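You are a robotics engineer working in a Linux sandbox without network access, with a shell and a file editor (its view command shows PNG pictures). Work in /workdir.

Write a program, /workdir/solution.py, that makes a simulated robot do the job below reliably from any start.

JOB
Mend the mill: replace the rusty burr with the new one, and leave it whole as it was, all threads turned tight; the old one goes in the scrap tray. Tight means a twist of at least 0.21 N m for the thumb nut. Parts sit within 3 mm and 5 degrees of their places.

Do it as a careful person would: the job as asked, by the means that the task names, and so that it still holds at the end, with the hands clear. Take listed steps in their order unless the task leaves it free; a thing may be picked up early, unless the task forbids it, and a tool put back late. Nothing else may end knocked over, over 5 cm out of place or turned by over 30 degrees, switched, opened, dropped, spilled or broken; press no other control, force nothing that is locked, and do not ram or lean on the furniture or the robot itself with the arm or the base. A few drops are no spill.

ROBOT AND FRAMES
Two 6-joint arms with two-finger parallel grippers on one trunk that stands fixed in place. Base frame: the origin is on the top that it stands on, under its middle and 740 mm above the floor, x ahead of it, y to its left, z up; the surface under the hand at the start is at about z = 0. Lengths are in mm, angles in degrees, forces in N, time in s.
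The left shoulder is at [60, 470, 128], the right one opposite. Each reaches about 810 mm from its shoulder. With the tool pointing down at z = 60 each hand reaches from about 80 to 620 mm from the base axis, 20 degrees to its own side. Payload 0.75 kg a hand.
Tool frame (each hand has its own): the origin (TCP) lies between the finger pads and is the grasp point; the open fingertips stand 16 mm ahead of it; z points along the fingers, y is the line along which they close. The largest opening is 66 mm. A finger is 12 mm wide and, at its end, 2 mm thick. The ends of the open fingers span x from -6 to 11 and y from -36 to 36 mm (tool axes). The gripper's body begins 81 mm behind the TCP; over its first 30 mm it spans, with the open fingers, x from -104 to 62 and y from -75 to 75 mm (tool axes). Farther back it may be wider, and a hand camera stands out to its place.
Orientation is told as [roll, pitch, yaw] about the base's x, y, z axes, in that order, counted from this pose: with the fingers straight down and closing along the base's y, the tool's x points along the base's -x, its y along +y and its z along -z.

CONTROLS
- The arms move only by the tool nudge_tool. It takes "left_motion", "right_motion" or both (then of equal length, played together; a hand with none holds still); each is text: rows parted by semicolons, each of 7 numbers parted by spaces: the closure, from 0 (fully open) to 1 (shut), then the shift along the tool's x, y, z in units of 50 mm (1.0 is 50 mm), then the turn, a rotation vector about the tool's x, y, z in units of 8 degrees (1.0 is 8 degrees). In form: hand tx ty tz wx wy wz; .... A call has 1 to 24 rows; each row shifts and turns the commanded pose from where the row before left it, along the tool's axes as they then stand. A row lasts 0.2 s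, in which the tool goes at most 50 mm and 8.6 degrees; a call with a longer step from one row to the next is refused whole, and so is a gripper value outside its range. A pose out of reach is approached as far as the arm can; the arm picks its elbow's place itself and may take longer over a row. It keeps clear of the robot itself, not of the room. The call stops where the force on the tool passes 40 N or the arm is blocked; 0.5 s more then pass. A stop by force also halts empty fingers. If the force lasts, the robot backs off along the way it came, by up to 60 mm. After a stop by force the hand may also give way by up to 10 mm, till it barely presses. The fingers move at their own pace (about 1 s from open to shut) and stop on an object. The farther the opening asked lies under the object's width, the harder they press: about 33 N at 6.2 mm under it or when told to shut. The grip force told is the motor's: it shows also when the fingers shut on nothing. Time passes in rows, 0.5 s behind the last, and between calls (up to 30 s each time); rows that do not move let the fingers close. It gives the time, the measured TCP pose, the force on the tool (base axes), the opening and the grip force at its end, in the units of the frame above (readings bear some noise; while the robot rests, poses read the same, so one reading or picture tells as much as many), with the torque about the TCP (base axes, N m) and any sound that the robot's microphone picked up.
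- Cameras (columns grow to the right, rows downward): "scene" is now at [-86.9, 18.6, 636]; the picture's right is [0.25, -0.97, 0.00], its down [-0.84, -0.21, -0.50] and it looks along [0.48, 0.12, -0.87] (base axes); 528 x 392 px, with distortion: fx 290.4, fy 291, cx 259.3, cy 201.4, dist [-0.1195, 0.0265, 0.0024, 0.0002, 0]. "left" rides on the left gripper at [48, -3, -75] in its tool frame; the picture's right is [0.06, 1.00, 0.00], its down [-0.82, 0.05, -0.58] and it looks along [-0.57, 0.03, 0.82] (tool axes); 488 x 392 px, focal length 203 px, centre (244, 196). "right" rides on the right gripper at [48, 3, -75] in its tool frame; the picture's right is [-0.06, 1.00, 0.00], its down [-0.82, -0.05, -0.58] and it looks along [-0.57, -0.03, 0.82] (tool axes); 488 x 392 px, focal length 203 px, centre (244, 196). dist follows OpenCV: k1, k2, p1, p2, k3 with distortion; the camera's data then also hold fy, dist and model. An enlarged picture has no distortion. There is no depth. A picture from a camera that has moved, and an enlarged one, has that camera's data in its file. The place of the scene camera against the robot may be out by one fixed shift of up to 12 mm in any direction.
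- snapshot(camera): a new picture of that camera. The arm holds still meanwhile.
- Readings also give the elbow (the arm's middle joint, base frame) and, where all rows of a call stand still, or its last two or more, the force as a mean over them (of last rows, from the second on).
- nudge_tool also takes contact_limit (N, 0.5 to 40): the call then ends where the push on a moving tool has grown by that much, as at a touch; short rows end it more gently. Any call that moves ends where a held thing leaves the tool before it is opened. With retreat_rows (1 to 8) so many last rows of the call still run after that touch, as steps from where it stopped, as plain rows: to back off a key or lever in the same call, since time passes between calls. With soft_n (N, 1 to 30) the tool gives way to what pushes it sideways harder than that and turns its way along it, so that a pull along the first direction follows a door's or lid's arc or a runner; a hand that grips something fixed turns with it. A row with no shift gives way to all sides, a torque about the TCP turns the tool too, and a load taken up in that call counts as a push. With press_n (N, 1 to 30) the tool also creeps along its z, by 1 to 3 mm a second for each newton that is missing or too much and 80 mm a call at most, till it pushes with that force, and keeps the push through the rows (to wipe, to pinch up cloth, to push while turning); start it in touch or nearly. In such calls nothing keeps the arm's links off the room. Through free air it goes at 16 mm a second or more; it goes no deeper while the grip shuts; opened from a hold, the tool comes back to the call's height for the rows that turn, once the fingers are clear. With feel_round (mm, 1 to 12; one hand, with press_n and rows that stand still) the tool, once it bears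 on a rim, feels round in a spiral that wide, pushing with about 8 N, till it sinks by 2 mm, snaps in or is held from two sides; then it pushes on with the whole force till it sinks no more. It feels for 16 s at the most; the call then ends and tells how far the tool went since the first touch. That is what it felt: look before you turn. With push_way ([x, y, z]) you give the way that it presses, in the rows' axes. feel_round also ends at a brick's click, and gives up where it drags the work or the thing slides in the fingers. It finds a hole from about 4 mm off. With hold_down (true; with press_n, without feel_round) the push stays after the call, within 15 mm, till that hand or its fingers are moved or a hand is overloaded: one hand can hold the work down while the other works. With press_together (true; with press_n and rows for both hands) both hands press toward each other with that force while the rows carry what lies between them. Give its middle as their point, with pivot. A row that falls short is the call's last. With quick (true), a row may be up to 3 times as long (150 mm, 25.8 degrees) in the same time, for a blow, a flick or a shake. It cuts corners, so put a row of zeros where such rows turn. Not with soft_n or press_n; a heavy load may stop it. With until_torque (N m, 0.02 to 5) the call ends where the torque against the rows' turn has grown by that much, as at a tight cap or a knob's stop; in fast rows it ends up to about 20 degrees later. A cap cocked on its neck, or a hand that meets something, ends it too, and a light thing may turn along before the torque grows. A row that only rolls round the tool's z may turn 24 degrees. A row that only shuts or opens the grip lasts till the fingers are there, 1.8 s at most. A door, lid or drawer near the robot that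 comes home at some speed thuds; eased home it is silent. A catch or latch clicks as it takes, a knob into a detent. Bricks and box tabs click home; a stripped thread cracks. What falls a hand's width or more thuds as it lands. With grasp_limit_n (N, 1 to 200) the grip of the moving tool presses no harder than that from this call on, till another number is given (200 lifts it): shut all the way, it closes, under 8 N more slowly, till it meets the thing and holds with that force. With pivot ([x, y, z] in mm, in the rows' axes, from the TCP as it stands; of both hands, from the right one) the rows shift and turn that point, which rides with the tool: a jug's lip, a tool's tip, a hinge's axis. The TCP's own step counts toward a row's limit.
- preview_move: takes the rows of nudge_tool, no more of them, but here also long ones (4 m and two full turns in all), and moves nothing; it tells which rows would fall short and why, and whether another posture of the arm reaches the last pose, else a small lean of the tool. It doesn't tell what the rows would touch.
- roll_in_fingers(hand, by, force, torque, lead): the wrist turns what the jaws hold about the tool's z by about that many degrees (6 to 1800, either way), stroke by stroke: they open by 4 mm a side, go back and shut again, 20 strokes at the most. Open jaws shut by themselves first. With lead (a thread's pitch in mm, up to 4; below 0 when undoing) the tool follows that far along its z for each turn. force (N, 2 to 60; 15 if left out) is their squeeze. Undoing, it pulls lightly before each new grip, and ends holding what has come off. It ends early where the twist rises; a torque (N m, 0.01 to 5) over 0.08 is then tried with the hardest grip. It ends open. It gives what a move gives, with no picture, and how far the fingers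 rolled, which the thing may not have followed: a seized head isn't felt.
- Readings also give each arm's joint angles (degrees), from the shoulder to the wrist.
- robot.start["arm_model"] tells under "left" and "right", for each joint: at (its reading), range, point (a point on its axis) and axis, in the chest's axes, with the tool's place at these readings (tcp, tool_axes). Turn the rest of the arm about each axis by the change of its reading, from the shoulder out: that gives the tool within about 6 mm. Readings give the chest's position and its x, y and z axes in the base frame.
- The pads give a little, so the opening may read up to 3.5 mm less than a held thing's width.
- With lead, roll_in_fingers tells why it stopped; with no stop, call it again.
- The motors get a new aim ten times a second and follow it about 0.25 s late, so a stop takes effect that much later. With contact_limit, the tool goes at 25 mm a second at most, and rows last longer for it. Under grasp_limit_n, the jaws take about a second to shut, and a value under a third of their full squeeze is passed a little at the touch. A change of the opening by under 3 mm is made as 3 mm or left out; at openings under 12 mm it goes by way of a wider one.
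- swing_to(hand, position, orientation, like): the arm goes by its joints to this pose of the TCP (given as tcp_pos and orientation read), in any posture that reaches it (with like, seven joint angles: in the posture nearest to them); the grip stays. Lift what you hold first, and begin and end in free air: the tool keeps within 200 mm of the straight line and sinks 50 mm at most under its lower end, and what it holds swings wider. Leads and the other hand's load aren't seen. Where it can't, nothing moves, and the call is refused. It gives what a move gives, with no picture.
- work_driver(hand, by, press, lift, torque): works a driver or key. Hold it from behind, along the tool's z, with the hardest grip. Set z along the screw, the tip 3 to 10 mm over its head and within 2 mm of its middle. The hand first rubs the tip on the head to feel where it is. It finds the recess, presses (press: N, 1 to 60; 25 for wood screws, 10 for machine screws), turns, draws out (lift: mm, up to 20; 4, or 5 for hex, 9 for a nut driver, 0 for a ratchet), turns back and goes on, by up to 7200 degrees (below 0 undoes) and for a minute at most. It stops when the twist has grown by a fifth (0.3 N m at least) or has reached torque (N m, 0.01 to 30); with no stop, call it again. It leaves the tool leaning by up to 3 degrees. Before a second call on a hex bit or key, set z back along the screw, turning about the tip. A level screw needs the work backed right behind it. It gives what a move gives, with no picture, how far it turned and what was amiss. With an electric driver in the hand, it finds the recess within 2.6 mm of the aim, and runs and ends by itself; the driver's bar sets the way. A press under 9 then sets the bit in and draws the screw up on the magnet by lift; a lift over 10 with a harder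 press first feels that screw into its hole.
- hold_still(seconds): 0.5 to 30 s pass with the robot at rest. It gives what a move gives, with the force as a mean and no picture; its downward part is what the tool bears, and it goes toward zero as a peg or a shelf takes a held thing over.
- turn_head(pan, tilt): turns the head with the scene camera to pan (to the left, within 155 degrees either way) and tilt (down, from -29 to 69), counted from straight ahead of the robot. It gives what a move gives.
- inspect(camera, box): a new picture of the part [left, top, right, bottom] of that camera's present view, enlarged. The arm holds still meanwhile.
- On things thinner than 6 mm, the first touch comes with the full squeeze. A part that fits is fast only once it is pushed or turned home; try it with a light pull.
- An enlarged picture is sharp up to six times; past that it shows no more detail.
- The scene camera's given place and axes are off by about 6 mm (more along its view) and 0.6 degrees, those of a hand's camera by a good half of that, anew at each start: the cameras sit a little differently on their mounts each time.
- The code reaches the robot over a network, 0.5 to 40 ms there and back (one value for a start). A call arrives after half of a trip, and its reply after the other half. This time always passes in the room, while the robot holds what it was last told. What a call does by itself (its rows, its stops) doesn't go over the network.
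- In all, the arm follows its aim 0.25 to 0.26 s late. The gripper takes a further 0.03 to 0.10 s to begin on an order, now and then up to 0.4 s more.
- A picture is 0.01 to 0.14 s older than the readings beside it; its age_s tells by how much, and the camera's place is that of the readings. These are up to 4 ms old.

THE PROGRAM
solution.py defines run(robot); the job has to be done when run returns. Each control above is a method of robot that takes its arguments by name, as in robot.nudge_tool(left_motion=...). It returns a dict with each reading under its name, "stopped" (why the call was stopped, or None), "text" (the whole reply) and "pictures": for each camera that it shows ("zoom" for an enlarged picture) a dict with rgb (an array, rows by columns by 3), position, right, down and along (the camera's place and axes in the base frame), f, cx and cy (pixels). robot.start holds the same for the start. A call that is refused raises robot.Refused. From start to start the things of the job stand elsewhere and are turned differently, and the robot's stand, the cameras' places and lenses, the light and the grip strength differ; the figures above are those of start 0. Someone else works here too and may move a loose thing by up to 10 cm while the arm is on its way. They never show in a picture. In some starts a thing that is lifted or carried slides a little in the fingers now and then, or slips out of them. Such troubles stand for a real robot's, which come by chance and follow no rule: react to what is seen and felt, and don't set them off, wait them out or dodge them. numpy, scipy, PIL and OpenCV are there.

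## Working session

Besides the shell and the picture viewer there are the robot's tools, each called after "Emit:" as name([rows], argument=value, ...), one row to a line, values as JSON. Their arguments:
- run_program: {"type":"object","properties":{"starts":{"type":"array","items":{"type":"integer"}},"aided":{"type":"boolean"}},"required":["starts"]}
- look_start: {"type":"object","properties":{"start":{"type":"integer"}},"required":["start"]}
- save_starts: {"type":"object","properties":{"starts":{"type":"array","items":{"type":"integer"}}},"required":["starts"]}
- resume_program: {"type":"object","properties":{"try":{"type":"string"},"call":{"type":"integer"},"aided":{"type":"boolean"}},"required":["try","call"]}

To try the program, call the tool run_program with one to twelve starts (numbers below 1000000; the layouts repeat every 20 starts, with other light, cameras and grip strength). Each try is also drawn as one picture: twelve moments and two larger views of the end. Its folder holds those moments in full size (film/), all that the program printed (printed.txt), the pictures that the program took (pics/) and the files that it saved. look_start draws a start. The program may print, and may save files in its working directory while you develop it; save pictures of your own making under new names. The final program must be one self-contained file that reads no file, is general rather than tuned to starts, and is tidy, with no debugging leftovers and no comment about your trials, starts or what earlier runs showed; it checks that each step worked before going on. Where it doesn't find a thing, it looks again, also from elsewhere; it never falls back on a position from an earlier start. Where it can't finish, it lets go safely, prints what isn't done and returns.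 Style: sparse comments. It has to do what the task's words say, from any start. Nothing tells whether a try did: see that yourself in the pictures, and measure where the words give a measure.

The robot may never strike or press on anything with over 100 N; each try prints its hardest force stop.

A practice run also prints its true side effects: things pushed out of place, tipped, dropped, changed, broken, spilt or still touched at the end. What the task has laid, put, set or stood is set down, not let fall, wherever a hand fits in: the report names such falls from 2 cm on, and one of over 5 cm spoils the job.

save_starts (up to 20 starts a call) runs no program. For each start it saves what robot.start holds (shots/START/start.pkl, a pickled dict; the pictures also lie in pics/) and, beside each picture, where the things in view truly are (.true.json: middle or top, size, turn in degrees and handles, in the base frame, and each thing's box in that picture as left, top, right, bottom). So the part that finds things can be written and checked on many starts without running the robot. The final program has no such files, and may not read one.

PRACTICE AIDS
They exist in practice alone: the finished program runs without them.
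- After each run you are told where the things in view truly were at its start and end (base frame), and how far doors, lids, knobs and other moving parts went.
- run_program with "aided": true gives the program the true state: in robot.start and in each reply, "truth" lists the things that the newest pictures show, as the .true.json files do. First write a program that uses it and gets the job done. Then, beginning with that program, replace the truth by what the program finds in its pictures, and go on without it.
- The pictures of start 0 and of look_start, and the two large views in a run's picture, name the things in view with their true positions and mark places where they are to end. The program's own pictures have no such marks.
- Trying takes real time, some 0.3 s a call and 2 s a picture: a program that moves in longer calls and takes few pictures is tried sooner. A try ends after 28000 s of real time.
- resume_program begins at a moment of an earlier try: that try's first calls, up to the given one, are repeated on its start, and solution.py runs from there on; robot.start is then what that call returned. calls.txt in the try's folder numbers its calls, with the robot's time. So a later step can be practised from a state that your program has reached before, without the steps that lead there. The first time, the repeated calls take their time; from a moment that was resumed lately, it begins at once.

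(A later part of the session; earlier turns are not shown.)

```bash
cd /workdir && cat src/c_vision.py src/b_shapes.py src/dev.py
```

```text
# ---------------------------------------------------------------- vision

class Thing:
    """A shape with its pose on another thing, in a hand or in the room."""

    def __init__(self, name, shape, T, on=None):
        self.name, self.shape, self.T, self.on = name, shape, T, on
        self.matches = np.zeros(0)

    def pose(self):
        return self.T if self.on is None else self.on.pose() @ self.T

    def put_on(self, on):
        self.T = self.pose() if on is None else inv(on.pose()) @ self.pose()
        self.on = on


class Picture:
    def __init__(self, data, T=None):
        self.rgb = data['rgb']
        self.h, self.w = self.rgb.shape[:2]
        self.f, self.c = data['f'], np.array([data['cx'], data['cy']]) - 0.5
        if data.get('dist') is not None:
            K = np.array([[self.f, 0, self.c[0]], [0, data.get('fy', self.f), self.c[1]], [0, 0, 1]])
            plain = np.array([[self.f, 0, self.c[0]], [0, self.f, self.c[1]], [0, 0, 1]])
            self.rgb = cv2.undistort(self.rgb, K, np.array(data['dist'], float), None, plain)
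        axes = np.array([data['right'], data['down'], data['along']], float).T
        self.T = frame(Rotation.from_matrix(axes).as_matrix(), data['position']) if T is None else T
        self.img = cv2.GaussianBlur(self.rgb.astype(np.float32), (0, 0), 0.8)
        self.maps = {}

    def project(self, P):
        P = (np.asarray(P, float) - self.T[:3, 3]) @ self.T[:3, :3]
        return self.c + self.f * P[..., :2] / np.maximum(P[..., 2:], 1.0)

    def ray(self, uv):
        return self.T[:3, :3] @ unit(np.r_[uv - self.c, self.f])

    def on_level(self, uv, z):
        d = self.ray(uv)
        return self.T[:3, 3] + d * (z - self.T[2, 3]) / min(d[2], -1e-3)

    def inside(self, uv, margin=3):
        return (uv > margin).all(-1) & (uv < [self.w - 1 - margin, self.h - 1 - margin]).all(-1)

    def box_round(self, P, zoom):
        half = np.array([self.w, self.h]) / zoom / 2
        uv = np.clip(self.project(P), half, [self.w, self.h] - half)
        return [int(round(v)) for v in (*(uv - half), *(uv + half))]

    def outline(self, things, others=()):
        """Rows of thing number, point on the thing, pixel and edge normal for the edges in view."""
        bodies = [(t.shape, t.pose()) for t in (*things, *(o for o in others if o not in things))]
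        out = []
        for i, (shape, T) in enumerate(bodies[:len(things)]):
            eye = apply(inv(T), self.T[:3, 3])
            E = shape.edges(eye, self.f / max(norm(eye - [0, 0, shape.mid]), 60))
            E = E[self.inside(self.project(apply(T, E[:, :3])))]
            for other, To in bodies:
                E = E[~other.hides(apply(inv(To), self.T[:3, 3]), apply(inv(To) @ T, E[:, :3]))]
            uv = self.project(apply(T, E[:, :3]))
            along = unit(self.project(apply(T, E[:, :3] + 0.1 * E[:, 3:])) - uv)
            out.append(np.c_[np.full(len(E), i), E[:, :3], uv, along[:, 1], -along[:, 0]])
        return np.vstack(out)

    def edges_across(self, S, reach):
        """Places and strengths of the edges met along each outline point's normal."""
        s = np.arange(-reach - 1, reach + 2, dtype=np.float32)
        uv, n, colour = S[:, None, 4:6], S[:, None, 6:8], 0
        for aside in (-1.5, 0, 1.5):
            xy = (uv + aside * n[..., ::-1] * [-1, 1] + s[None, :, None] * n).astype(np.float32)
            colour = colour + cv2.remap(self.img, xy[..., 0], xy[..., 1], cv2.INTER_LINEAR,
                                        borderMode=cv2.BORDER_REPLICATE) / 3
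        g = np.linalg.norm(colour[:, 2:] - colour[:, :-2], axis=2) / 2
        a, b, c = g[:, :-2], g[:, 1:-1], g[:, 2:]
        peak = (b > a) & (b >= c)
        at = s[2:-2] + np.where(peak, 0.5 * (a - c) / np.minimum(a - 2 * b + c, -1e-6), 0)
        return at, np.where(peak, b ** 2 / (b ** 2 + 16), 0)

    def edge_maps(self, blur):
        if blur not in self.maps:
            gx, gy = (cv2.Sobel(self.img, cv2.CV_32F, i, 1 - i) / 8 for i in (1, 0))
            xx, xy, yy = (gx * gx).sum(2), (gx * gy).sum(2), (gy * gy).sum(2)
            self.maps[blur] = []
            for a in np.arange(12) * np.pi / 6:
                m = np.maximum((np.cos(a) * (xx - yy) + 2 * np.sin(a) * xy) / (xx + yy + 25), 0) ** 2
                m = cv2.dilate(m.astype(np.float32), np.ones((3, 3)))
                self.maps[blur].append(cv2.GaussianBlur(m, (0, 0), blur))
        return self.maps[blur]

    def best_shift(self, S, reach, blur=1.5):
        """The shift in pixels that lays the outline best on the picture's edges, and its score."""
        if len(S) < 12:
            return np.zeros(2), 0.0
        S, size = S[::1 + len(S) // 400], 2 * reach + 1
        maps = [cv2.copyMakeBorder(m, *[reach] * 4, cv2.BORDER_CONSTANT, value=0.1) for m in self.edge_maps(blur)]
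        total = np.zeros((size, size), np.float32)
        bins = np.round(np.arctan2(S[:, 7], S[:, 6]) * 12 / np.pi).astype(int) % 12
        for (u, v), b in zip(np.round(S[:, 4:6]).astype(int), bins):
            total += maps[b][v:v + size, u:u + size]
        v, u = np.unravel_index(total.argmax(), total.shape)
        return np.array([u - reach, v - reach], float), float(total.max()) / len(S)


def seek(pic, root, things, guesses, reach, others=(), level=True, blur=1.5):
    """Poses of root, best first, from sliding each guess over the picture.

    A level search keeps the guess's height; otherwise it is swung about the camera.
    """
    kept, found = root.T, []
    base = np.eye(4) if root.on is None else root.on.pose()
    for T in guesses:
        for span in (reach, 5):
            root.T = inv(base) @ T
            shift, score = pic.best_shift(pic.outline(things, others), span, blur)
            middle = apply(T, [0, 0, root.shape.mid])
            uv = pic.project(middle)
            if level:
                T = moved(T, pic.on_level(uv + shift, middle[2]) - middle)
            else:
                R = turn(np.degrees(np.cross(pic.ray(uv), pic.ray(uv + shift))))
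                T = frame(R, pic.T[:3, 3] - R @ pic.T[:3, 3]) @ T
        found.append((score, T))
    root.T = kept
    return sorted(found, key=lambda f: -f[0])


def fit(pics, free, things, others=(), widths=(4, 2.5, 1.5, 1.0)):
    """Moves the free things (each with its spread in shift and turn) till the edges of things match.

    Returns the information matrix of the motion; each thing keeps how well its edge points matched.
    """
    start = {t: t.T for t in free}
    spread = np.concatenate([np.array(s, float) for s in free.values()])
    used = np.flatnonzero(spread)

    def place(x):
        d = np.zeros(len(spread))
        d[used] = x
        for t, step in zip(free, d.reshape(-1, 6)):
            t.T = jog(start[t], step, t.shape.mid)

    def offsets(x):
        place(x)
        poses, out = np.array([t.pose() for t in things]), []
        for pic, S in views:
            T = poses[S[:, 0].astype(int)]
            P = np.einsum('nij,nj->ni', T[:, :3, :3], S[:, 1:4]) + T[:, :3, 3]
            out.append(((pic.project(P) - S[:, 4:6]) * S[:, 6:8]).sum(1))
        return np.concatenate(out)

    x, prior = np.zeros(len(used)), np.diag(spread[used] ** -2.0)
    for width in widths:
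        views = [(pic, S) for pic in pics for S in [pic.outline(things, others)] if len(S)]
        if not views:
            for t in things:
                t.matches = np.zeros(0)
            return prior
        met = [pic.edges_across(S, int(3 * width + 2)) for pic, S in views]
        at, strength = (np.vstack([m[k] for m in met]) for k in (0, 1))
        J = np.array([offsets(x + e) for e in 1e-3 * np.eye(len(x))]).T / 1e-3
        d = np.zeros(len(at))
        for _ in range(5):
            like = strength * np.exp(-0.5 * ((at - d[:, None]) / width) ** 2)
            total = like.sum(1) + 1e-9
            weighted = J.T * total / (total + 0.15) / (4 * width ** 2)
            H = weighted @ J + prior
            step = np.linalg.solve(H, weighted @ ((like * at).sum(1) / total - d) - prior @ x)
            x, d = x + step, d + J @ step
        place(x)
    owner = np.concatenate([S[:, 0] for _, S in views])
    for i, t in enumerate(things):
        t.matches = like.max(1)[owner == i]
    return H


def refine(pics, free, things, others=(), widths=(4, 2.5, 1.5, 1.0)):
    """Like fit, but also from nearer and farther off, as edges that lie close together can be mixed up."""
    root, results = next(iter(free)), []
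    base = np.eye(4) if root.on is None else root.on.pose()
    eye = apply(inv(base), pics[0].T[:3, 3])

    def attempt(poses, depth, widths):
        for thing, T in zip(free, poses):
            thing.T = T
        root.T = moved(root.T, depth * (apply(root.T, [0, 0, root.shape.mid]) - eye))
        information = fit(pics, free, things, others, widths)
        results.append((share(*things), [t.T for t in free], [t.matches for t in things], information))

    start = [t.T for t in free]
    attempt(start, 0, widths)
    for poses, depth in [(start, 0)] + [(results[0][1], depth) for depth in (-0.018, 0.018, -0.036, 0.036)]:
        attempt(poses, depth, (1.5, 1, 1))
    _, poses, matches, information = max(results, key=lambda result: result[0])
    for thing, T in zip(free, poses):
        thing.T = T
    for thing, found in zip(things, matches):
        thing.matches = found
    return information


def share(*things):
    """The share of these things' edges that their last fit found."""
    matches = np.concatenate([t.matches for t in things])
    return float(matches.sum() / (len(matches) + 8))


def box_edges(box):
    return [(a, b) for step in (4, 2, 1) for k, (a, b) in enumerate(zip(corners(box), corners(box)[step:]))
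            if not k & step]


HUB, BAR = ((-10.3, -10.3, 0), (10.3, 10.3, 10)), ((10.3, -5.9, 0), (88, 5.9, 5))
MILL = Shape(profile=[(31.5, 93), (31.5, 97), (29, 97), (29, 93), (12, 93), (12, 97), (5, 97)],
             boxes=[((-74, -74, 0), (74, 74, 9)), ((-57, -57, 0), (57, 57, 86)), ((-62, -62, 86), (62, 62, 92))],
             circles=[(31.5, 97), (31.5, 93), (29, 97), (29, 93), (12, 97)],
             rods=slab(75, 0, 10, 3) + slab(63, 85, 93, 3), mid=90)
SHAFT = Shape(profile=[(5, 97), (5, 178), (2.9, 178), (2.9, 197), (1.9, 198), (0, 198)],
              boxes=[((-3.3, -3.3, 178), (3.3, 3.3, 187.8))], circles=[(5, 178), (1.9, 198)],
              sides=[(5, 100, 5, 178), (2.85, 189, 2.85, 196.5)],
              lines=box_edges(((-3.5, -3.5, 178), (3.5, 3.5, 188))), mid=170)
BURR = Shape(profile=[(5.45, 0), (18.6, 0), (18.6, 14.2), (10.8, 28), (5.45, 28), (5.45, 0)],
             circles=[(18.6, 0.2), (10.8, 28), (5.45, 28), (5.45, 0)],
             sides=[(18.6, 1, 18.6, 14), (18.6, 14.2, 10.8, 28)], mid=14)
RING = Shape(profile=[(21, 0), (27, 0), (27, 32), (25.5, 34), (15.3, 34), (15.3, 28), (21, 0)],
             circles=[(27, 32), (25.5, 34), (15.3, 34), (27, 0)], sides=[(27, 1, 27, 32)], mid=25)
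HOPPER = Shape(profile=[(28, 8), (28, 0), (30.6, 0), (30.6, 8), (52, 37), (52, 51), (49, 51), (49, 37),
                        (30.5, 8.1), (19, 8.1)],
               circles=[(52, 51), (49, 51), (52, 37), (49, 37), (30.5, 8.1), (19, 8.1), (30.6, 0), (30.6, 8)],
               sides=[(52, 37, 52, 51), (30.6, 8, 52, 37), (30.6, 0, 30.6, 8)], mid=35)
CRANK = Shape(boxes=[HUB, BAR, ((73, -9, 12), (91, 9, 34))], circles=[(12.9, 31.6, 82.3)],
              lines=box_edges(HUB) + box_edges(BAR)[:4] + square(3.75, 10),
              sides=[(5.6, 6, 12.9, 20.3, 82.3), (12.9, 20.3, 12.9, 31.6, 82.3)], mid=5)
NUT = Shape(profile=[(3.2, 0), (8, 0), (8, 5), (13.9, 5), (13.9, 16), (3.2, 16), (3.2, 0)],
            circles=[(13.9, 16), (3.2, 16), (13.9, 5), (8, 0), (3.2, 0)],
            sides=[(13.9, 5, 13.9, 16), (8, 0, 8, 5)], mid=12)
TRAY = Shape(boxes=[((-60, y, 0), (60, y + 2, 23)) for y in (-50, 48)]
             + [((x, -50, 0), (x + 2, 50, 23)) for x in (-60, 58)],
             lines=[((-48, y, 24), (48, y, 24)) for y in (-50, 50)] + [((x, -38, 24), (x, 38, 24)) for x in (-60, 60)],
             mid=24)
PAGE = [(0, -210, 0), (0, 210, 0), (134, 210, 265), (134, -210, 265)]
LEAFLET_OUTLINE = Shape(lines=list(zip(PAGE, PAGE[1:] + PAGE[:1])), mid=130)
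LEAFLET = Shape(boxes=[((27 * k - 20, -220, 0), (195, 220, 53 * k + 53)) for k in range(5)])
MAST = Shape(profile=[(45, 0), (45, 700)])
ARM_BASE = Shape(profile=[(100, 0), (100, 130)])
HAND_BODY = np.array([*product((-104, -62, -20, 20, 62), (-75, -38, 0, 38, 75), (-81, -111)),
                      *product((-45, 0, 45), (-45, 0, 45), (-150, -200))], float)
import pickle, base64, time, zlib
np.set_printoptions(precision=2, suppress=True, linewidth=220)
DEV = dict(n=0, calls=0, truth=None, save=True, t0=time.time())
def log(*a):
    with open('log.txt', 'a') as f:
        f.write('[%d] ' % DEV['calls'] + ' '.join(('%.2f' % x) if isinstance(x, (float, np.floating)) else str(x) for x in a) + '\n')
def show(arm):
    r, h = arm.state, arm.hand
    log('   .', h[0], r['time_s'], arm.true[:3, 3], np.array(r[h + '_orientation']), 'F', arm.force, 'tw %.2f' % arm.twist, 'w', arm.width, r[h + '_gripper_force'], *[l[:230] for l in r['text'].split('\n') if l and not l.startswith(('left_', 'right_', 'chest', 'head', 'time', 'left joints', 'right joints'))])
def overlay(pic, things, others=()):
    im = pic.rgb[:, :, ::-1].copy()
    if things:
        for row in pic.outline(things, others):
            u, v = np.round(row[4:6]).astype(int)
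            im[v:v + 2, u:u + 2] = [(255, 0, 255), (0, 255, 0), (255, 255, 0), (0, 0, 255), (255, 0, 0), (0, 128, 255), (255, 255, 255), (128, 0, 255)][int(row[0]) % 8]
    return im
def note(tag, pics, things, *a, others=()):
    DEV['n'] += 1
    log('NOTE', DEV['n'], tag, *a)
    if not DEV['save']: return
    for k, pic in enumerate(pics):
        cv2.imwrite('n%03d_%d_%s.jpg' % (DEV['n'], k, tag.replace(' ', '_')), overlay(pic, things, others))
    rec = dict(tag=tag, pics=[dict(jpg=cv2.imencode('.jpg', p.rgb, [1, 96])[1], f=p.f, c=p.c, T=p.T) for p in pics], things=[(t.name, t.pose()) for t in things], others=[(t.name, t.pose()) for t in others],
               width=[(t.on.width, t.pose()) for t in others if t.name == 'fingers'], truth=DEV['truth'])
    pickle.dump(rec, open('n%03d.pkl' % DEV['n'], 'wb'))
def truth(name):
    for t in DEV['truth'] or []:
        if t['name'] == name: return t
def tlog(*things):
    for th in things:
        t = truth({'hopper': 'bean hopper', 'crank': 'mill crank', 'mill': 'coffee mill'}.get(th.name, th.name))
        if t: log('TRUTH', th.name, t['centre'], t['yaw'], t['tilt'], 'mill', (truth('coffee mill') or {}).get('centre'))
class Spy:
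    def __init__(s, robot, start=None):
        s.robot, s.start, s.Refused = robot, start or robot.start, robot.Refused
        DEV['truth'] = robot.start.get('truth')
    def __getattr__(s, name):
        def call(**kw):
            r = getattr(s.robot, name)(**kw)
            DEV['calls'] += 1
            if r.get('truth'): DEV['truth'] = r['truth']
            return r
        return call
class Pk(pickle.Pickler):
    def persistent_id(s, o):
        if isinstance(o, Spy): return 'robot'
        if isinstance(o, type) and o.__name__ in globals() and globals()[o.__name__] is o: return 'cls ' + o.__name__
        if o is ANY_YAW: return 'cls ANY_YAW'
        if isinstance(o, Shape):
            for k, v in globals().items():
                if v is o: return 'cls ' + k
def checkpoint(job, tag):
    import io
    for v in [a.view for a in job.arms] + [job.head.view]: v.maps = {}; v.img = None
    m = job.map
    if m is not None: m.hue = m.colour = m.light = None; m.xy = m.xy.astype(np.float32)
    b = io.BytesIO(); Pk(b).dump((job, DEV['calls'], DEV['n']))
    open('ck_%s.bin' % tag.replace(' ', '_'), 'wb').write(zlib.compress(b.getvalue(), 1))
    if DEV.get('start') is None:
        DEV['start'] = 1; pickle.dump(job.robot.start, open('start.pkl', 'wb'))
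    log('CHECKPOINT', tag, 'real %.0f' % (time.time() - DEV['t0']))
def restore(robot):
    import io
    start, blob = pickle.loads(zlib.decompress(base64.b64decode(STATE)))
    spy = Spy(robot, start)
    class U(pickle.Unpickler):
        def persistent_load(s, pid): return spy if pid == 'robot' else globals()[pid[4:]]
    job, DEV['calls'], DEV['n'] = U(io.BytesIO(zlib.decompress(blob))).load()
    return job
```

```bash
cd /workdir && cat src/d_arm.py; cat lib.py; cat T.sh S.sh L.sh seg.py ed.py exp/main.py build.py
```

```text
# ---------------------------------------------------------------- arms

WRIST = 200.0


class Chain:
    """Kinematics of one arm, from the model that the robot gives."""

    def __init__(self, start, hand):
        model = start['arm_model'][hand]
        chest = frame(np.array(start['chest axes'], float).T, start['chest position'])
        self.used = [i for i, axis in enumerate(model['axis']) if np.any(axis)]
        self.at, self.range, point, axis = (np.array(model[k], float)[self.used]
                                            for k in ('at', 'range', 'point', 'axis'))
        # The left arm is a mirror image of the right; its joints are counted like the right one's.
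        self.sense = np.where([True, False, False, True, False, True], np.sign(axis[0, 2]), 1)
        self.at, self.range = self.at * self.sense, np.sort(self.range * self.sense[:, None])
        self.point, self.axis = apply(chest, point), unit(axis * self.sense[:, None]) @ chest[:3, :3].T
        axes = Rotation.from_matrix(np.array(model['tool_axes'], float).T).as_matrix()
        self.home = chest @ frame(axes, model['tcp'])

    def forward(self, q):
        """The tool's pose, its Jacobian and the joints' places."""
        T, joints = np.eye(4), []
        for R, axis, point in zip(turn(self.axis * (q - self.at)[:, None]), self.axis, self.point):
            joints.append((T[:3, :3] @ axis, apply(T, point)))
            T = T @ frame(R, point - R @ point)
        T = T @ self.home
        axis, point = np.array(joints).transpose(1, 0, 2)
        return T, np.c_[np.radians(np.cross(axis, T[:3, 3] - point)), axis].T, point

    def inverse(self, goal, q):
        weight = np.array([1, 1, 1, 4, 4, 4.0])
        for _ in range(40):
            T, J, _ = self.forward(q)
            miss, J = gap(T, goal) * weight, J * weight[:, None]
            if np.abs(miss).max() < 0.01:
                return q
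            step = np.linalg.solve(J.T @ J + 0.02 * np.eye(6), J.T @ miss)
            q = q + step * min(1, 20 / np.abs(step).max())
        return None


class Arm:
    """One arm. Poses given to it are true poses; it allows for its joints' offsets, sag and friction."""

    def __init__(self, robot, hand):
        self.robot, self.hand = robot, hand
        self.chain = Chain(robot.start, hand)
        self.shoulder = self.chain.point[1]
        self.offsets, self.base, self.closure, self.views = np.zeros(6), np.eye(4), 0.0, []
        self.lag = np.c_[np.zeros(6), [0.15, 0.42, 0.42, 0.15, 0.25, 0.15]]
        self.doubt = np.tile(np.diag([0.7, 0.08]) ** 2, (6, 1, 1))
        self.fingers = Thing('fingers', None, np.eye(4), self)
        self.update(robot.start)
        self.rest()
        self.begin_descent()
        self.view = Picture(robot.start['pictures'][hand])
        self.mount = inv(self.read) @ self.view.T

    def update(self, reply):
        self.state = {k: v for k, v in reply.items() if k != 'pictures'}
        R = Rotation.from_euler('xyz', reply[self.hand + '_orientation'], degrees=True).as_matrix()
        self.read = frame(R @ DOWN, reply[self.hand + '_tcp_pos'])
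        q = np.array(reply[self.hand + '_joint angles'], float)[self.chain.used] * self.chain.sense
        exact = self.chain.inverse(self.read, q)
        self.q = q if exact is None else exact
        self.true = self.base @ self.chain.forward(self.q + self.offsets)[0]
        self.width = reply[self.hand + '_gripper_width']
        self.fingers.shape = finger_bulk(self.width)
        self.force = np.array(reply[self.hand + '_contact_force'])
        self.twist = float(np.array(reply[self.hand + '_ft_torque']) @ self.read[:3, 2])
        show(self)  #DEV

    def pose(self):
        return self.true

    def rest(self):
        """After a call that chose its own end, the command stands where the arm is."""
        self.aim, self.goal, self.side = self.read, self.true, np.zeros(6)

    def azimuth(self, p):
        return bearing(p[:2] - self.shoulder[:2])

    def joints_for(self, T, near=None):
        """Joint readings at which the tool is truly at T, or None."""
        T = inv(self.base) @ T
        if near is None:
            near = np.array([self.azimuth(apply(T, [0, 0, -200])), 0, 90, 0, 80, 0])
            near[5] = wrap(near[0] - bearing(T[:3, 1]) + 90)
        q = self.chain.inverse(T, near + self.offsets)
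        return None if q is None else q - self.offsets

    def reaches(self, *poses, margin=4):
        low, high = np.maximum(self.chain.range[:, 0], [-180, -180, 22, -85, 8, -180]), self.chain.range[:, 1]
        for T in poses:
            q = self.joints_for(T)
            if q is None or (q < low + margin).any() or (q > high - margin).any() or q[3] > 85:
                return False
        return True

    def forearm(self, T):
        joints = apply(self.base, self.chain.forward(self.joints_for(T) + self.offsets)[2])
        return np.linspace(joints[2], joints[4], 14)

    def send(self, aims, **options):
        """Plays a row for each commanded pose; tells whether all of them were played."""
        rows = []
        for T in aims:
            start, d = self.aim, gap(self.aim, T)
            rolled = norm(np.cross(d[3:], T[:3, 2])) < 0.01
            n = int(max(norm(d[:3]) / 49, norm(d[3:]) / (24.01 if rolled else 8.5))) + 1
            for k in range(n):
                last, self.aim = self.aim, moved(start, d * (k + 1) / n)
                step = inv(last) @ self.aim
                rows.append([self.closure, *step[:3, 3] / 50, *rotvec(step[:3, :3]) / 8])
        for first in range(0, len(rows), 24):
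            text = '; '.join(' '.join('%.5f' % v for v in row) for row in rows[first:first + 24])
            try:
                self.update(self.robot.nudge_tool(**{self.hand + '_motion': text}, **options))
            except self.robot.Refused as refusal:
                raise Trouble('a move was refused: %s' % refusal)
            if self.state['stopped']:
                self.rest()
                return False
        return True

    def move(self, *poses, step=35.0, free=True):
        """Goes through the poses on straight lines. A free move also teaches it the joints' lag."""
        aims, last, q, side = [], self.true, self.q, self.side
        for end in poses:
            d = gap(last, end)
            rows = max(norm(d[:3]) / step, norm(d[3:]) / min(5.5, 1 + step / 4))
            n = int(np.ceil(1.5 * rows)) if rows > 1 else 1
            for t in np.arange(1, n + 1) / n:
                ahead = self.joints_for(moved(last, d * t * t * (3 - 2 * t)), q)
                if ahead is None:
                    raise Trouble('a pose is out of reach')
                side, q = np.where(np.abs(ahead - q) > 0.015, np.sign(ahead - q), side), ahead
                aims.append(self.chain.forward(q + self.lag[:, 0] + self.lag[:, 1] * side)[0])
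            last = end
        self.goal, self.side = last, side
        self.doubt[:, 0, 0] += 0.03 ** 2 + (0.01 * np.abs(q - self.q).max()) ** 2
        if not self.send(aims + aims[-1:]):
            raise (Slip if 'left the tool' in self.state['stopped'] else Trouble)(self.state['stopped'])
        log('   miss', self.miss(), 'lag', self.lag.T.ravel(), free)  #DEV
        if norm(self.miss()) > 25:
            raise Trouble('the %s arm did not get there' % self.hand)
        for lag, doubt, way, short in zip(self.lag, self.doubt, side, q - self.q) if free else ():
            h = np.array([1, way])
            gain = doubt @ h / (h @ doubt @ h + 0.07 ** 2)
            lag[:] = np.clip(lag + gain * short, [-3, 0.03], [3, 0.9])
            doubt -= np.outer(gain, h @ doubt)

    def miss(self):
        return gap(self.goal, self.true)

    def arrived(self, within):
        miss = self.miss()
        return max(norm(miss[:2]), abs(miss[2]) / 2, norm(miss[3:])) < within

    def settle(self, T, within=0.8, tries=4, step=10.0):
        """Moves to T and trims till the tool rests that near to it."""
        for _ in range(tries):
            self.move(T, step=step)
            if self.arrived(within):
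                break

    def swung(self, T, d):
        """T with the tool shifted sideways by the wrist alone, which has less friction than the arm."""
        shift = T[:3, :3].T @ np.r_[d, -(d @ T[:2, 2]) / min(T[2, 2], -0.5)] * np.degrees(1) / WRIST
        return jog(T, np.array([0, 0, 0, -shift[1], shift[0], 0]), -WRIST)

    def begin_descent(self):
        self.trim, self.slack = np.zeros(2), None

    def sink(self, T, centre=False):
        """One step of a steady descent. Returns how far the tool is held up beyond its usual lag."""
        drop = self.goal[2, 3] - T[2, 3]
        self.move(self.swung(T, self.trim), step=6, free=False)
        short = self.miss()[2]
        self.slack = np.clip(short, 1, 3.5) if self.slack is None else min(short, self.slack + 0.08 * abs(drop))
        if centre and short - self.slack < 1:
            self.trim = np.clip(self.trim - 0.7 * gap(T, self.true)[:2], -2.5, 2.5)
        return short - self.slack

    def stir(self, radius, rock):
        """Feels round in a spiral. Returns how far the tool is then still held up."""
        T, t = self.goal, np.arange(1, 23) / 22
        circle = np.c_[np.cos(19 * t), np.sin(19 * t)] * radius * (0.25 + 0.75 * t[:, None])
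        poses = [self.swung(T, d) @ upright(yaw=a) for d, a in zip(circle, rock * np.sin(28 * t))]
        self.move(*poses, T, step=10, free=False)
        return self.miss()[2] - self.slack

    def roll(self, by, advance=0.0, rate=23.9, **options):
        """Turns about the tool's z while it goes on along it."""
        n, start = int(np.ceil(abs(by) / rate)), self.aim
        self.goal = self.goal @ upright(0, 0, advance, by)
        return self.send([start @ upright(0, 0, advance * t, by * t) for t in np.arange(1, n + 1) / n], **options)

    def grip(self, width, **options):
        self.closure = float(np.clip(1 - width / 66, 0, 1))
        self.send([self.aim] * 2, **options)

    def feel(self):
        self.update(self.robot.hold_still(seconds=0.5))
        return self.twist

    def look(self, at=None, zoom=1.0):
        T = self.view.T = self.true @ self.mount
        if at is None:
            return Picture(self.robot.snapshot(camera=self.hand)['pictures'][self.hand], T)
        return Picture(self.robot.inspect(camera=self.hand, box=self.view.box_round(at, zoom))['pictures']['zoom'], T)

    def find_mount(self):
        """Measures where the camera sits from the dark fingers against the light table."""
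        pic = self.look(apply(self.true, [0, 0, 0]), 2)
        grey = pic.img.max(2, keepdims=True)
        dark = np.percentile(grey, 15)
        pic.img = np.repeat(np.clip(grey, dark + 35, dark + 150), 3, 2)
        tips, along = Thing('fingertips', finger_edges(self.width), self.true), pic.T[:3, 2]
        best = (0.0, self.true)
        for depth in range(-12, 13, 3):
            tips.T = moved(self.true, depth * along)
            shift, _ = pic.best_shift(pic.outline([tips]), 35)
            tips.T = moved(tips.T, pic.T[:3, :2] @ shift * 98 / pic.f)
            fit([pic], {tips: [4, 4, 4, 0.3, 0.3, 0.3]}, [tips], widths=(5, 3, 2, 1.2))
            best = max(best, (share(tips), tips.T), key=lambda b: b[0])
        tips.T = best[1]
        note('mount', [pic], [tips], best[0], (inv(best[1]) @ pic.T)[:3, 3])  #DEV
        if best[0] > 0.78:
            self.mount = inv(best[1]) @ pic.T
        return best[0] > 0.78

    def learn(self, seen, information, anchor, height):
        """Adds a view of the anchor, seen at another pose than its own, and fits the joints' offsets anew."""
        known = np.linalg.inv(np.linalg.inv(information) + np.diag([0.5, 0.5, 0.5, 0.15, 0.15, 0.2]) ** 2)
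        self.views.append((self.q, inv(self.true) @ seen, np.linalg.cholesky(known).T))
        pivot = upright(z=height)

        def base(v):
            return upright(*anchor[:2, 3] + v[6:8], v[8]) @ upright(yaw=v[9]) @ upright(*-anchor[:2, 3])

        def misses(v):
            out = [v / [1.2, 0.6, 0.8, 2.5, 2, 3, 12, 12, 1.0, 2]]
            for q, relative, weight in self.views:
                T = base(v) @ self.chain.forward(q + v[:6])[0] @ relative
                out.append(weight @ gap(np.eye(4), inv(anchor @ pivot) @ T @ pivot))
            return np.concatenate(out)

        v = least_squares(misses, np.zeros(10), loss='soft_l1', f_scale=3).x
        self.offsets, self.base = v[:6], base(v)
        self.update(self.state)
        self.goal = self.true
        log('learn', self.hand, v, misses(v)[10:].round(1))  #DEV


class Head:
    """The scene camera."""

    def __init__(self, robot):
        self.robot, self.error = robot, np.eye(4)
        self.view = Picture(robot.start['pictures']['scene'])

    def look(self, at=None, zoom=1.0):
        if at is None:
            pic = self.view = Picture(self.robot.snapshot(camera='scene')['pictures']['scene'])
        else:
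            pic = Picture(self.robot.inspect(camera='scene', box=self.view.box_round(at, zoom))['pictures']['zoom'])
        pic.T = self.error @ pic.T
        return pic
import glob,pickle,cv2,numpy as np,os
_src=''.join(open(p).read() for p in sorted(glob.glob('/workdir/src/[a-z]_*.py')))
exec(compile(_src,'src','exec'))
exec(open('/workdir/src/dev.py').read())
def log(*a): print(*a)
from mont import mont
def load(run,n):
    if '/' not in str(run): run=glob.glob('/workdir/runs/%03d_*'%int(run))[0]
    r=pickle.load(open('%s/n%03d.pkl'%(run,n),'rb')); pics=[]
    for p in r['pics']:
        T=p['T']; pic=Picture(dict(rgb=cv2.imdecode(p['jpg'],1),f=p['f'],cx=p['c'][0]+.5,cy=p['c'][1]+.5,right=T[:3,0],down=T[:3,1],along=T[:3,2],position=T[:3,3]),T); pics.append(pic)
    r['P']=pics; r['poses']=dict(r['things']+r['others'])
    r['fingers']=[Thing('fingers',finger_bulk(w[0]),w[1]) if isinstance(w,tuple) else Thing('fingers',finger_bulk(w),r['poses']['fingers']) for w in r['width']]
    return r
def bundle(build,x0,sig,widths=(4,2.5,1.5,1,1)):
    """build(x)-> list of (pics,things,others)"""
    names=list(x0); x=np.array([x0[n] for n in names],float); xs=x.copy(); prior=np.diag([sig[n]**-2. for n in names])
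    def pts(x,masks=None):
        out=[];ms=[];k=0
        for pics,things,others in build(dict(zip(names,x))):
            for pic in pics:
                S=[]
                for t in things:
                    T=t.pose(); eye=apply(inv(T),pic.T[:3,3])
                    if masks is None: sc=pic.f/max(norm(eye-[0,0,t.shape.mid]),60)
                    else: sc=masks[k][1]
                    E=t.shape.edges(eye,sc); P=apply(T,E[:,:3]); uv=pic.project(P)
                    if masks is None:
                        m=pic.inside(uv)
                        for o in list(things)+list(others):
                            Io=inv(o.pose()); m&=~o.shape.hides(apply(Io,pic.T[:3,3]),apply(Io,P))
                        ms.append((m,sc,uv))
                    else:
                        m=masks[k][0]
                        if len(m)!=len(uv): uv=masks[k][2]; E=np.zeros((len(m),6))
                    k+=1
                    al=unit(pic.project(apply(T,E[:,:3]+.1*E[:,3:]))-uv)
                    S.append(np.c_[np.zeros((len(uv),4)),uv,al[:,1],-al[:,0]][m])
                out.append((pic,np.vstack(S)))
        return out,ms
    for w in widths:
        V,ms=pts(x); S=np.vstack([s for _,s in V])
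        met=[p.edges_across(s,int(3*w+2)) for p,s in V if len(s)]; at,st=(np.vstack([m[k] for m in met]) for k in (0,1))
        J=np.array([((np.vstack([s for _,s in pts(x+e,ms)[0]])[:,4:6]-S[:,4:6])*S[:,6:8]).sum(1) for e in 1e-4*np.eye(len(x))]).T/1e-4
        J[np.abs(J)>200]=0
        d=np.zeros(len(at))
        for _ in range(6):
            like=st*np.exp(-.5*((at-d[:,None])/w)**2); tot=like.sum(1)+1e-9; W=J.T*tot/(tot+.15)/(4*w*w); H=W@J+prior
            step=np.linalg.solve(H,W@((like*at).sum(1)/tot-d)-prior@(x-xs)); x=x+step; d=d+J@step
    sd=np.sqrt(np.diag(np.linalg.inv(H)))
    print('match',like.max(1).mean())
    return dict(zip(names,x)),dict(zip(names,sd))
def posevars(x0,sig,name,spread):
    for k,s in enumerate(spread):
        if s: x0[name+'.%d'%k]=0; sig[name+'.%d'%k]=s
def posed(x,name,T,mid): return jog(T,np.array([x.get(name+'.%d'%k,0) for k in range(6)]),mid)
def box_lines(lo,hi):
    out=[]
    for ax in range(3):
        o=[k for k in range(3) if k!=ax]
        for a in (lo,hi):
            for b in (lo,hi):
                p=np.zeros(3);q=np.zeros(3);p[ax]=lo[ax];q[ax]=hi[ax];p[o[0]]=q[o[0]]=a[o[0]];p[o[1]]=q[o[1]]=b[o[1]]; out.append((p,q))
    return out
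def ck(run,tag):
    import io
    if '/' not in str(run): run=glob.glob('/workdir/runs/%03d_*'%int(run))[0]
    class R: start=pickle.load(open(run+'/start.pkl','rb')); Refused=Exception
    class U(pickle.Unpickler):
        def persistent_load(s,pid): return R if pid=='robot' else globals()[pid[4:]]
    return U(io.BytesIO(zlib.decompress(open(run+'/ck_%s.bin'%tag,'rb').read()))).load()[0]
#!/bin/bash
# events of a run
grep "TROUBLE\|bears\|seated\|recognise\|inspect\|stopped in\|stopped:" $1/log.txt | grep -v "torque grew" | sed 's/\s\+/ /g; s/\[ /[/g' | cut -c1-${2:-150}
#!/bin/bash
# short log of a run
d=${1:-$(./L.sh)}; grep -v '    \. \|   miss \|CHECKP' $d/log.txt | cut -c1-${2:-230}
#!/bin/bash
# last run dir
ls -d /workdir/runs/* | tail -1
import sys,re
d,a,b=sys.argv[1],int(sys.argv[2]),int(sys.argv[3]); w=int(sys.argv[4]) if len(sys.argv)>4 else 170
prev=None
for l in open(d+'/log.txt'):
    m=re.match(r'\[(\d+)\]',l)
    if not m or not a<=int(m.group(1))<=b: continue
    l=re.sub(r'\s+',' ',l.rstrip()).replace('[ ','[').replace(' ]',']')
    if ' miss [' in l and prev: prev+=' M'+re.search(r'miss (\[[^\]]*\])',l).group(1)+('' if 'True' in l else '*'); continue
    if prev: print(prev[:w])
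    prev=l
print(prev[:w])
class Ed:
    def __init__(s,p): s.p='/workdir/src/'+p; s.s=open(s.p).read()
    def rep(s,a,b,n=1):
        assert s.s.count(a)==n,(a,s.s.count(a)); s.s=s.s.replace(a,b)
    def cut(s,a,b,new):
        "replace from a (incl.) up to b (excl.)"
        assert s.s.count(a)==1,(a,s.s.count(a)); i=s.s.index(a); k=s.s.index(b,i+1); s.s=s.s[:i]+new+s.s[k:]
    def save(s): open(s.p,'w').write(s.s)
_run=run
def run(robot):
    if 'STATE' in globals():
        j=restore(robot); j.mend(); j.finish()
    else: _run(Spy(robot))
import sys,glob,re,pickle,zlib,base64,io
# usage: build.py final | build.py main.py [run_dir checkpoint]
parts=sorted(glob.glob('src/[a-z]_*.py'))
src=''.join(open(p).read() for p in parts)
if sys.argv[1]=='final':
    src=''.join(l for l in src.splitlines(True) if '#DEV' not in l)
    open('solution.py','w').write(src)
else:
    src+='\n'+open('src/dev.py').read()
    if len(sys.argv)>2:
        blob=open(f'{sys.argv[2]}/ck_{sys.argv[3]}.bin','rb').read()
        st=pickle.load(open(f'{sys.argv[2]}/start.pkl','rb'))
        src+='\nSTATE=%r\n'%base64.b64encode(zlib.compress(pickle.dumps((st,blob)))).decode()
        print([l for l in open(f'{sys.argv[2]}/log.txt') if 'CHECKPOINT '+sys.argv[3].replace('_',' ')+' real' in l])
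    src+='\n'+open('exp/common.py').read()+'\n'+open(sys.argv[1]).read()
    open('solution.py','w').write(src)
compile(src,'solution.py','exec')
```

```bash
cd /workdir && ./T.sh runs/031_start12 220 | head -40; echo; ./T.sh runs/031_start4 220 | head -30; ls runs/031_start12 | grep "n04[2-5]"
```

```text
[6] NOTE 2 recognise new burr 0.81 [341.52 281.87 6.24] 23.35 [(0.81, 23), (0.8, 24), (0.44, 124), (0.54, 20), (0.53, 118), (0.44, 156), (0.4, 116), (0.52, 3)]
[276] bears new burr 2.06 0 [-0.58 -0.06] [0.43 0.04 195.09 -0.02 0.1 39.93]
[280] bears new burr 2.38 1 [-0.4 -0.57] [-0.38 -1.84 188.4 -0.35 0.21 39.52]
[285] bears new burr 2.21 2 [-1.06 -0.01] [0.22 -0.22 176.63 -0.22 0.05 39.77]
[305] bears new burr 4.18 3 [-1.06 -0.01] [1.19 1.04 97.03 0.2 -0.11 39.64]
[305] seated new burr [1.19 1.04 97.03 0.2 -0.11 39.64]
[310] NOTE 34 inspect new burr 0.78 0.78 [1.59 1.02 96.62 1.13 -0.33 0. ] True
[350] bears ring burr 3.28 0 [-0.95 0.18] [1.13 1.35 92.62 0.62 -0.2 -38.36]
[350] seated ring burr [1.13 1.35 92.62 0.62 -0.2 -38.36]
[355] NOTE 39 inspect ring burr 0.78 0.79 [-1.79 0.82 92.24 0.04 0.19 -0. ] True
[383] bears hopper 5.61 0 [0.47 1.91] [0.95 1.68 134.99 0.41 -0.18 -1.19]
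[390] bears hopper 2.49 0 [0.47 0.13] [-0.08 -0.42 117.52 0.13 -0.14 -1.16]
[390] seated hopper [-0.08 -0.42 117.52 0.13 -0.14 -1.16]
[395] NOTE 44 inspect hopper 0.71 0.72 [-1.48 2.44 116.95 0.33 0.78 0. ] False
[422] bears hopper 7.01 0 [1.02 1.25] [-0.51 -0.92 177.27 0.29 -0.22 0.17]
[425] bears hopper 5.95 1 [1.02 1.25] [-0.26 -1.03 169.75 0.11 -0.15 -0.16]
[429] bears hopper 6.64 2 [0.82 1.67] [-2.19 -1.34 155.33 0.35 0.14 0.12]
[433] bears hopper 3.95 3 [1.44 1.95] [1.6 2.11 138.16 0.45 -0.37 -0.01]
[441] bears hopper 2.20 0 [0. 0.] [-0.94 -0.67 114.79 0.52 -0.06 -0.56]
[441] seated hopper [-0.94 -0.67 114.79 0.52 -0.06 -0.56]
[446] NOTE 50 inspect hopper 0.71 0.73 [-2.55 2.13 116.88 0.37 1.15 0. ] False
[485] bears hopper 4.17 0 [0.8 1.12] [0.72 1.46 122.67 0.6 -0.46 0.13]
[485] seated hopper [0.72 1.46 122.67 0.6 -0.46 0.13]
[490] NOTE 56 inspect hopper 0.72 0.76 [-5.54 3.56 114.65 0.45 1.62 0. ] False
[528] bears hopper 2.22 0 [0. 0.] [-0.6 -1.63 113.07 -0.34 0.17 -0.18]
[528] seated hopper [-0.6 -1.63 113.07 -0.34 0.17 -0.18]
[533] NOTE 62 inspect hopper 0.70 0.75 [-4.85 3.58 114.66 0.7 1.65 -0. ] False
[571] bears hopper 2.31 0 [1.05 0.6 ] [0.39 -0.1 123.78 -0.06 -0.22 0.5 ]
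[575] bears hopper 2.32 1 [1.05 0.6 ] [1.1 -0.15 116.91 0.21 -0.35 0.39]
[575] seated hopper [1.1 -0.15 116.91 0.21 -0.35 0.39]
[580] NOTE 68 inspect hopper 0.72 0.74 [-4.96 4.73 115.08 0.63 1.58 0. ] False
[622] bears hopper 3.12 0 [-0.32 0.63] [0.91 -0.39 116.77 0.3 -0.09 0.07]
[622] seated hopper [0.91 -0.39 116.77 0.3 -0.09 0.07]
[627] NOTE 74 inspect hopper 0.72 0.78 [-6.73 2.59 114.8 0.61 1.58 0.01] False
[667] bears hopper 2.62 0 [0.82 1.35] [0.38 1.58 123.9 0.62 -0.22 0.56]
[676] bears hopper 2.12 0 [-0.13 1.07] [0.64 1.2 122.81 0.41 -0.1 -0.21]
[676] seated hopper [0.64 1.2 122.81 0.41 -0.1 -0.21]
[681] NOTE 81 inspect hopper 0.71 0.76 [-5.7 5.17 115. 0.62 1.44 0.01] False
[714] bears hopper 2.78 0 [0.84 0.96] [2.11 2.23 135.68 0.49 -0.47 -0.55]
[725] bears hopper 4.14 0 [0.65 0.92] [2.29 -0.03 116.28 0.63 -0.37 -0.24]

[5] NOTE 2 recognise new burr 0.83 [290.24 163.38 7.07] 1.03 [(0.82, 1), (0.83, 1), (0.55, 13), (0.54, 65), (0.39, 152), (0.55, 13), (0.36, 156), (0.82, 1)]
[285] bears new burr 2.19 0 [-0.01 0.55] [-0.09 0.23 176.87 -0.04 0.17 69.36]
[304] bears new burr 2.64 1 [-0.01 0.55] [-0.23 -0.97 97.16 -0.32 0.34 69.56]
[304] seated new burr [-0.23 -0.97 97.16 -0.32 0.34 69.56]
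[309] NOTE 33 inspect new burr 0.62 0.62 [1.3 0.56 96.68 0.4 -0.83 0. ] True
[352] bears ring burr 3.52 0 [-0.66 1.31] [-0.84 0.97 92.95 0.78 0.27 1.05]
[352] seated ring burr [-0.84 0.97 92.95 0.78 0.27 1.05]
[357] NOTE 38 inspect ring burr 0.77 0.77 [0.05 -1.32 93.87 -0.16 -0.37 -0. ] True
[392] bears hopper 2.80 0 [0.72 0.77] [-0.66 -0.03 124.39 0.15 -0.05 -1.54]
[397] bears hopper 2.78 1 [0.72 0.77] [1.58 0.79 117.33 0.55 -0.38 -1.61]
[397] seated hopper [1.58 0.79 117.33 0.55 -0.38 -1.61]
[402] NOTE 43 inspect hopper 0.68 0.73 [-3.77 5.07 116.32 1.06 1.07 0. ] False
[433] bears hopper 3.53 0 [-0.15 0.11] [0.02 0.5 171.38 0.25 -0.03 0.36]
[443] bears hopper 2.39 0 [0.3 0.49] [0.18 0.92 128.18 0.29 -0.02 0.23]
[447] bears hopper 2.07 1 [0.3 0.49] [0.67 0.43 123.07 0.36 -0.23 0.18]
[447] seated hopper [0.67 0.43 123.07 0.36 -0.23 0.18]
[452] NOTE 49 inspect hopper 0.70 0.74 [-2.44 5.87 115.71 1.08 0.98 0. ] False
[491] bears hopper 2.49 0 [1.04 1.21] [1.33 2.4 122.58 0.69 -0.43 0.22]
[491] seated hopper [1.33 2.4 122.58 0.69 -0.43 0.22]
[496] NOTE 55 inspect hopper 0.68 0.73 [-3.75 5.46 115.74 1.08 1.02 0. ] False
[532] bears hopper 12.34 0 [0.22 0.06] [-0. 0.84 139.94 1.22 -0.4 -0.85]
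[534] bears hopper 10.86 1 [0.22 0.06] [0.32 -0.46 137.44 0.8 -0.55 -0.85]
[541] bears hopper 2.37 0 [-0.65 1.97] [-0.09 -0.04 123.98 0.28 0.19 -1.24]
[545] bears hopper 2.79 1 [-0.27 2.11] [-0.49 0.58 119.57 0.55 -0.04 -1.08]
[545] seated hopper [-0.49 0.58 119.57 0.55 -0.04 -1.08]
[550] NOTE 61 inspect hopper 0.69 0.76 [-3.87 4.28 116.15 0.99 1.11 0. ] False
[584] bears hopper 6.31 0 [0.8 0.92] [0.79 1.97 134.23 0.36 -0.2 -0.13]
[592] bears hopper 2.23 0 [1.24 1.77] [-0.32 -0.52 124.81 0.52 -0.15 0.03]
[602] bears hopper 3.40 0 [-0.62 0.22] [-0.61 0.99 117.64 0.56 0.1 -0.39]
[602] seated hopper [-0.61 0.99 117.64 0.56 0.1 -0.39]
n042.pkl
n042_0_sight.jpg
n042_1_sight.jpg
n043.pkl
n043_0_sight.jpg
n043_1_sight.jpg
n044.pkl
n044_0_inspect.jpg
n044_1_inspect.jpg
n045.pkl
n045_0_sight.jpg
n045_1_sight.jpg
```

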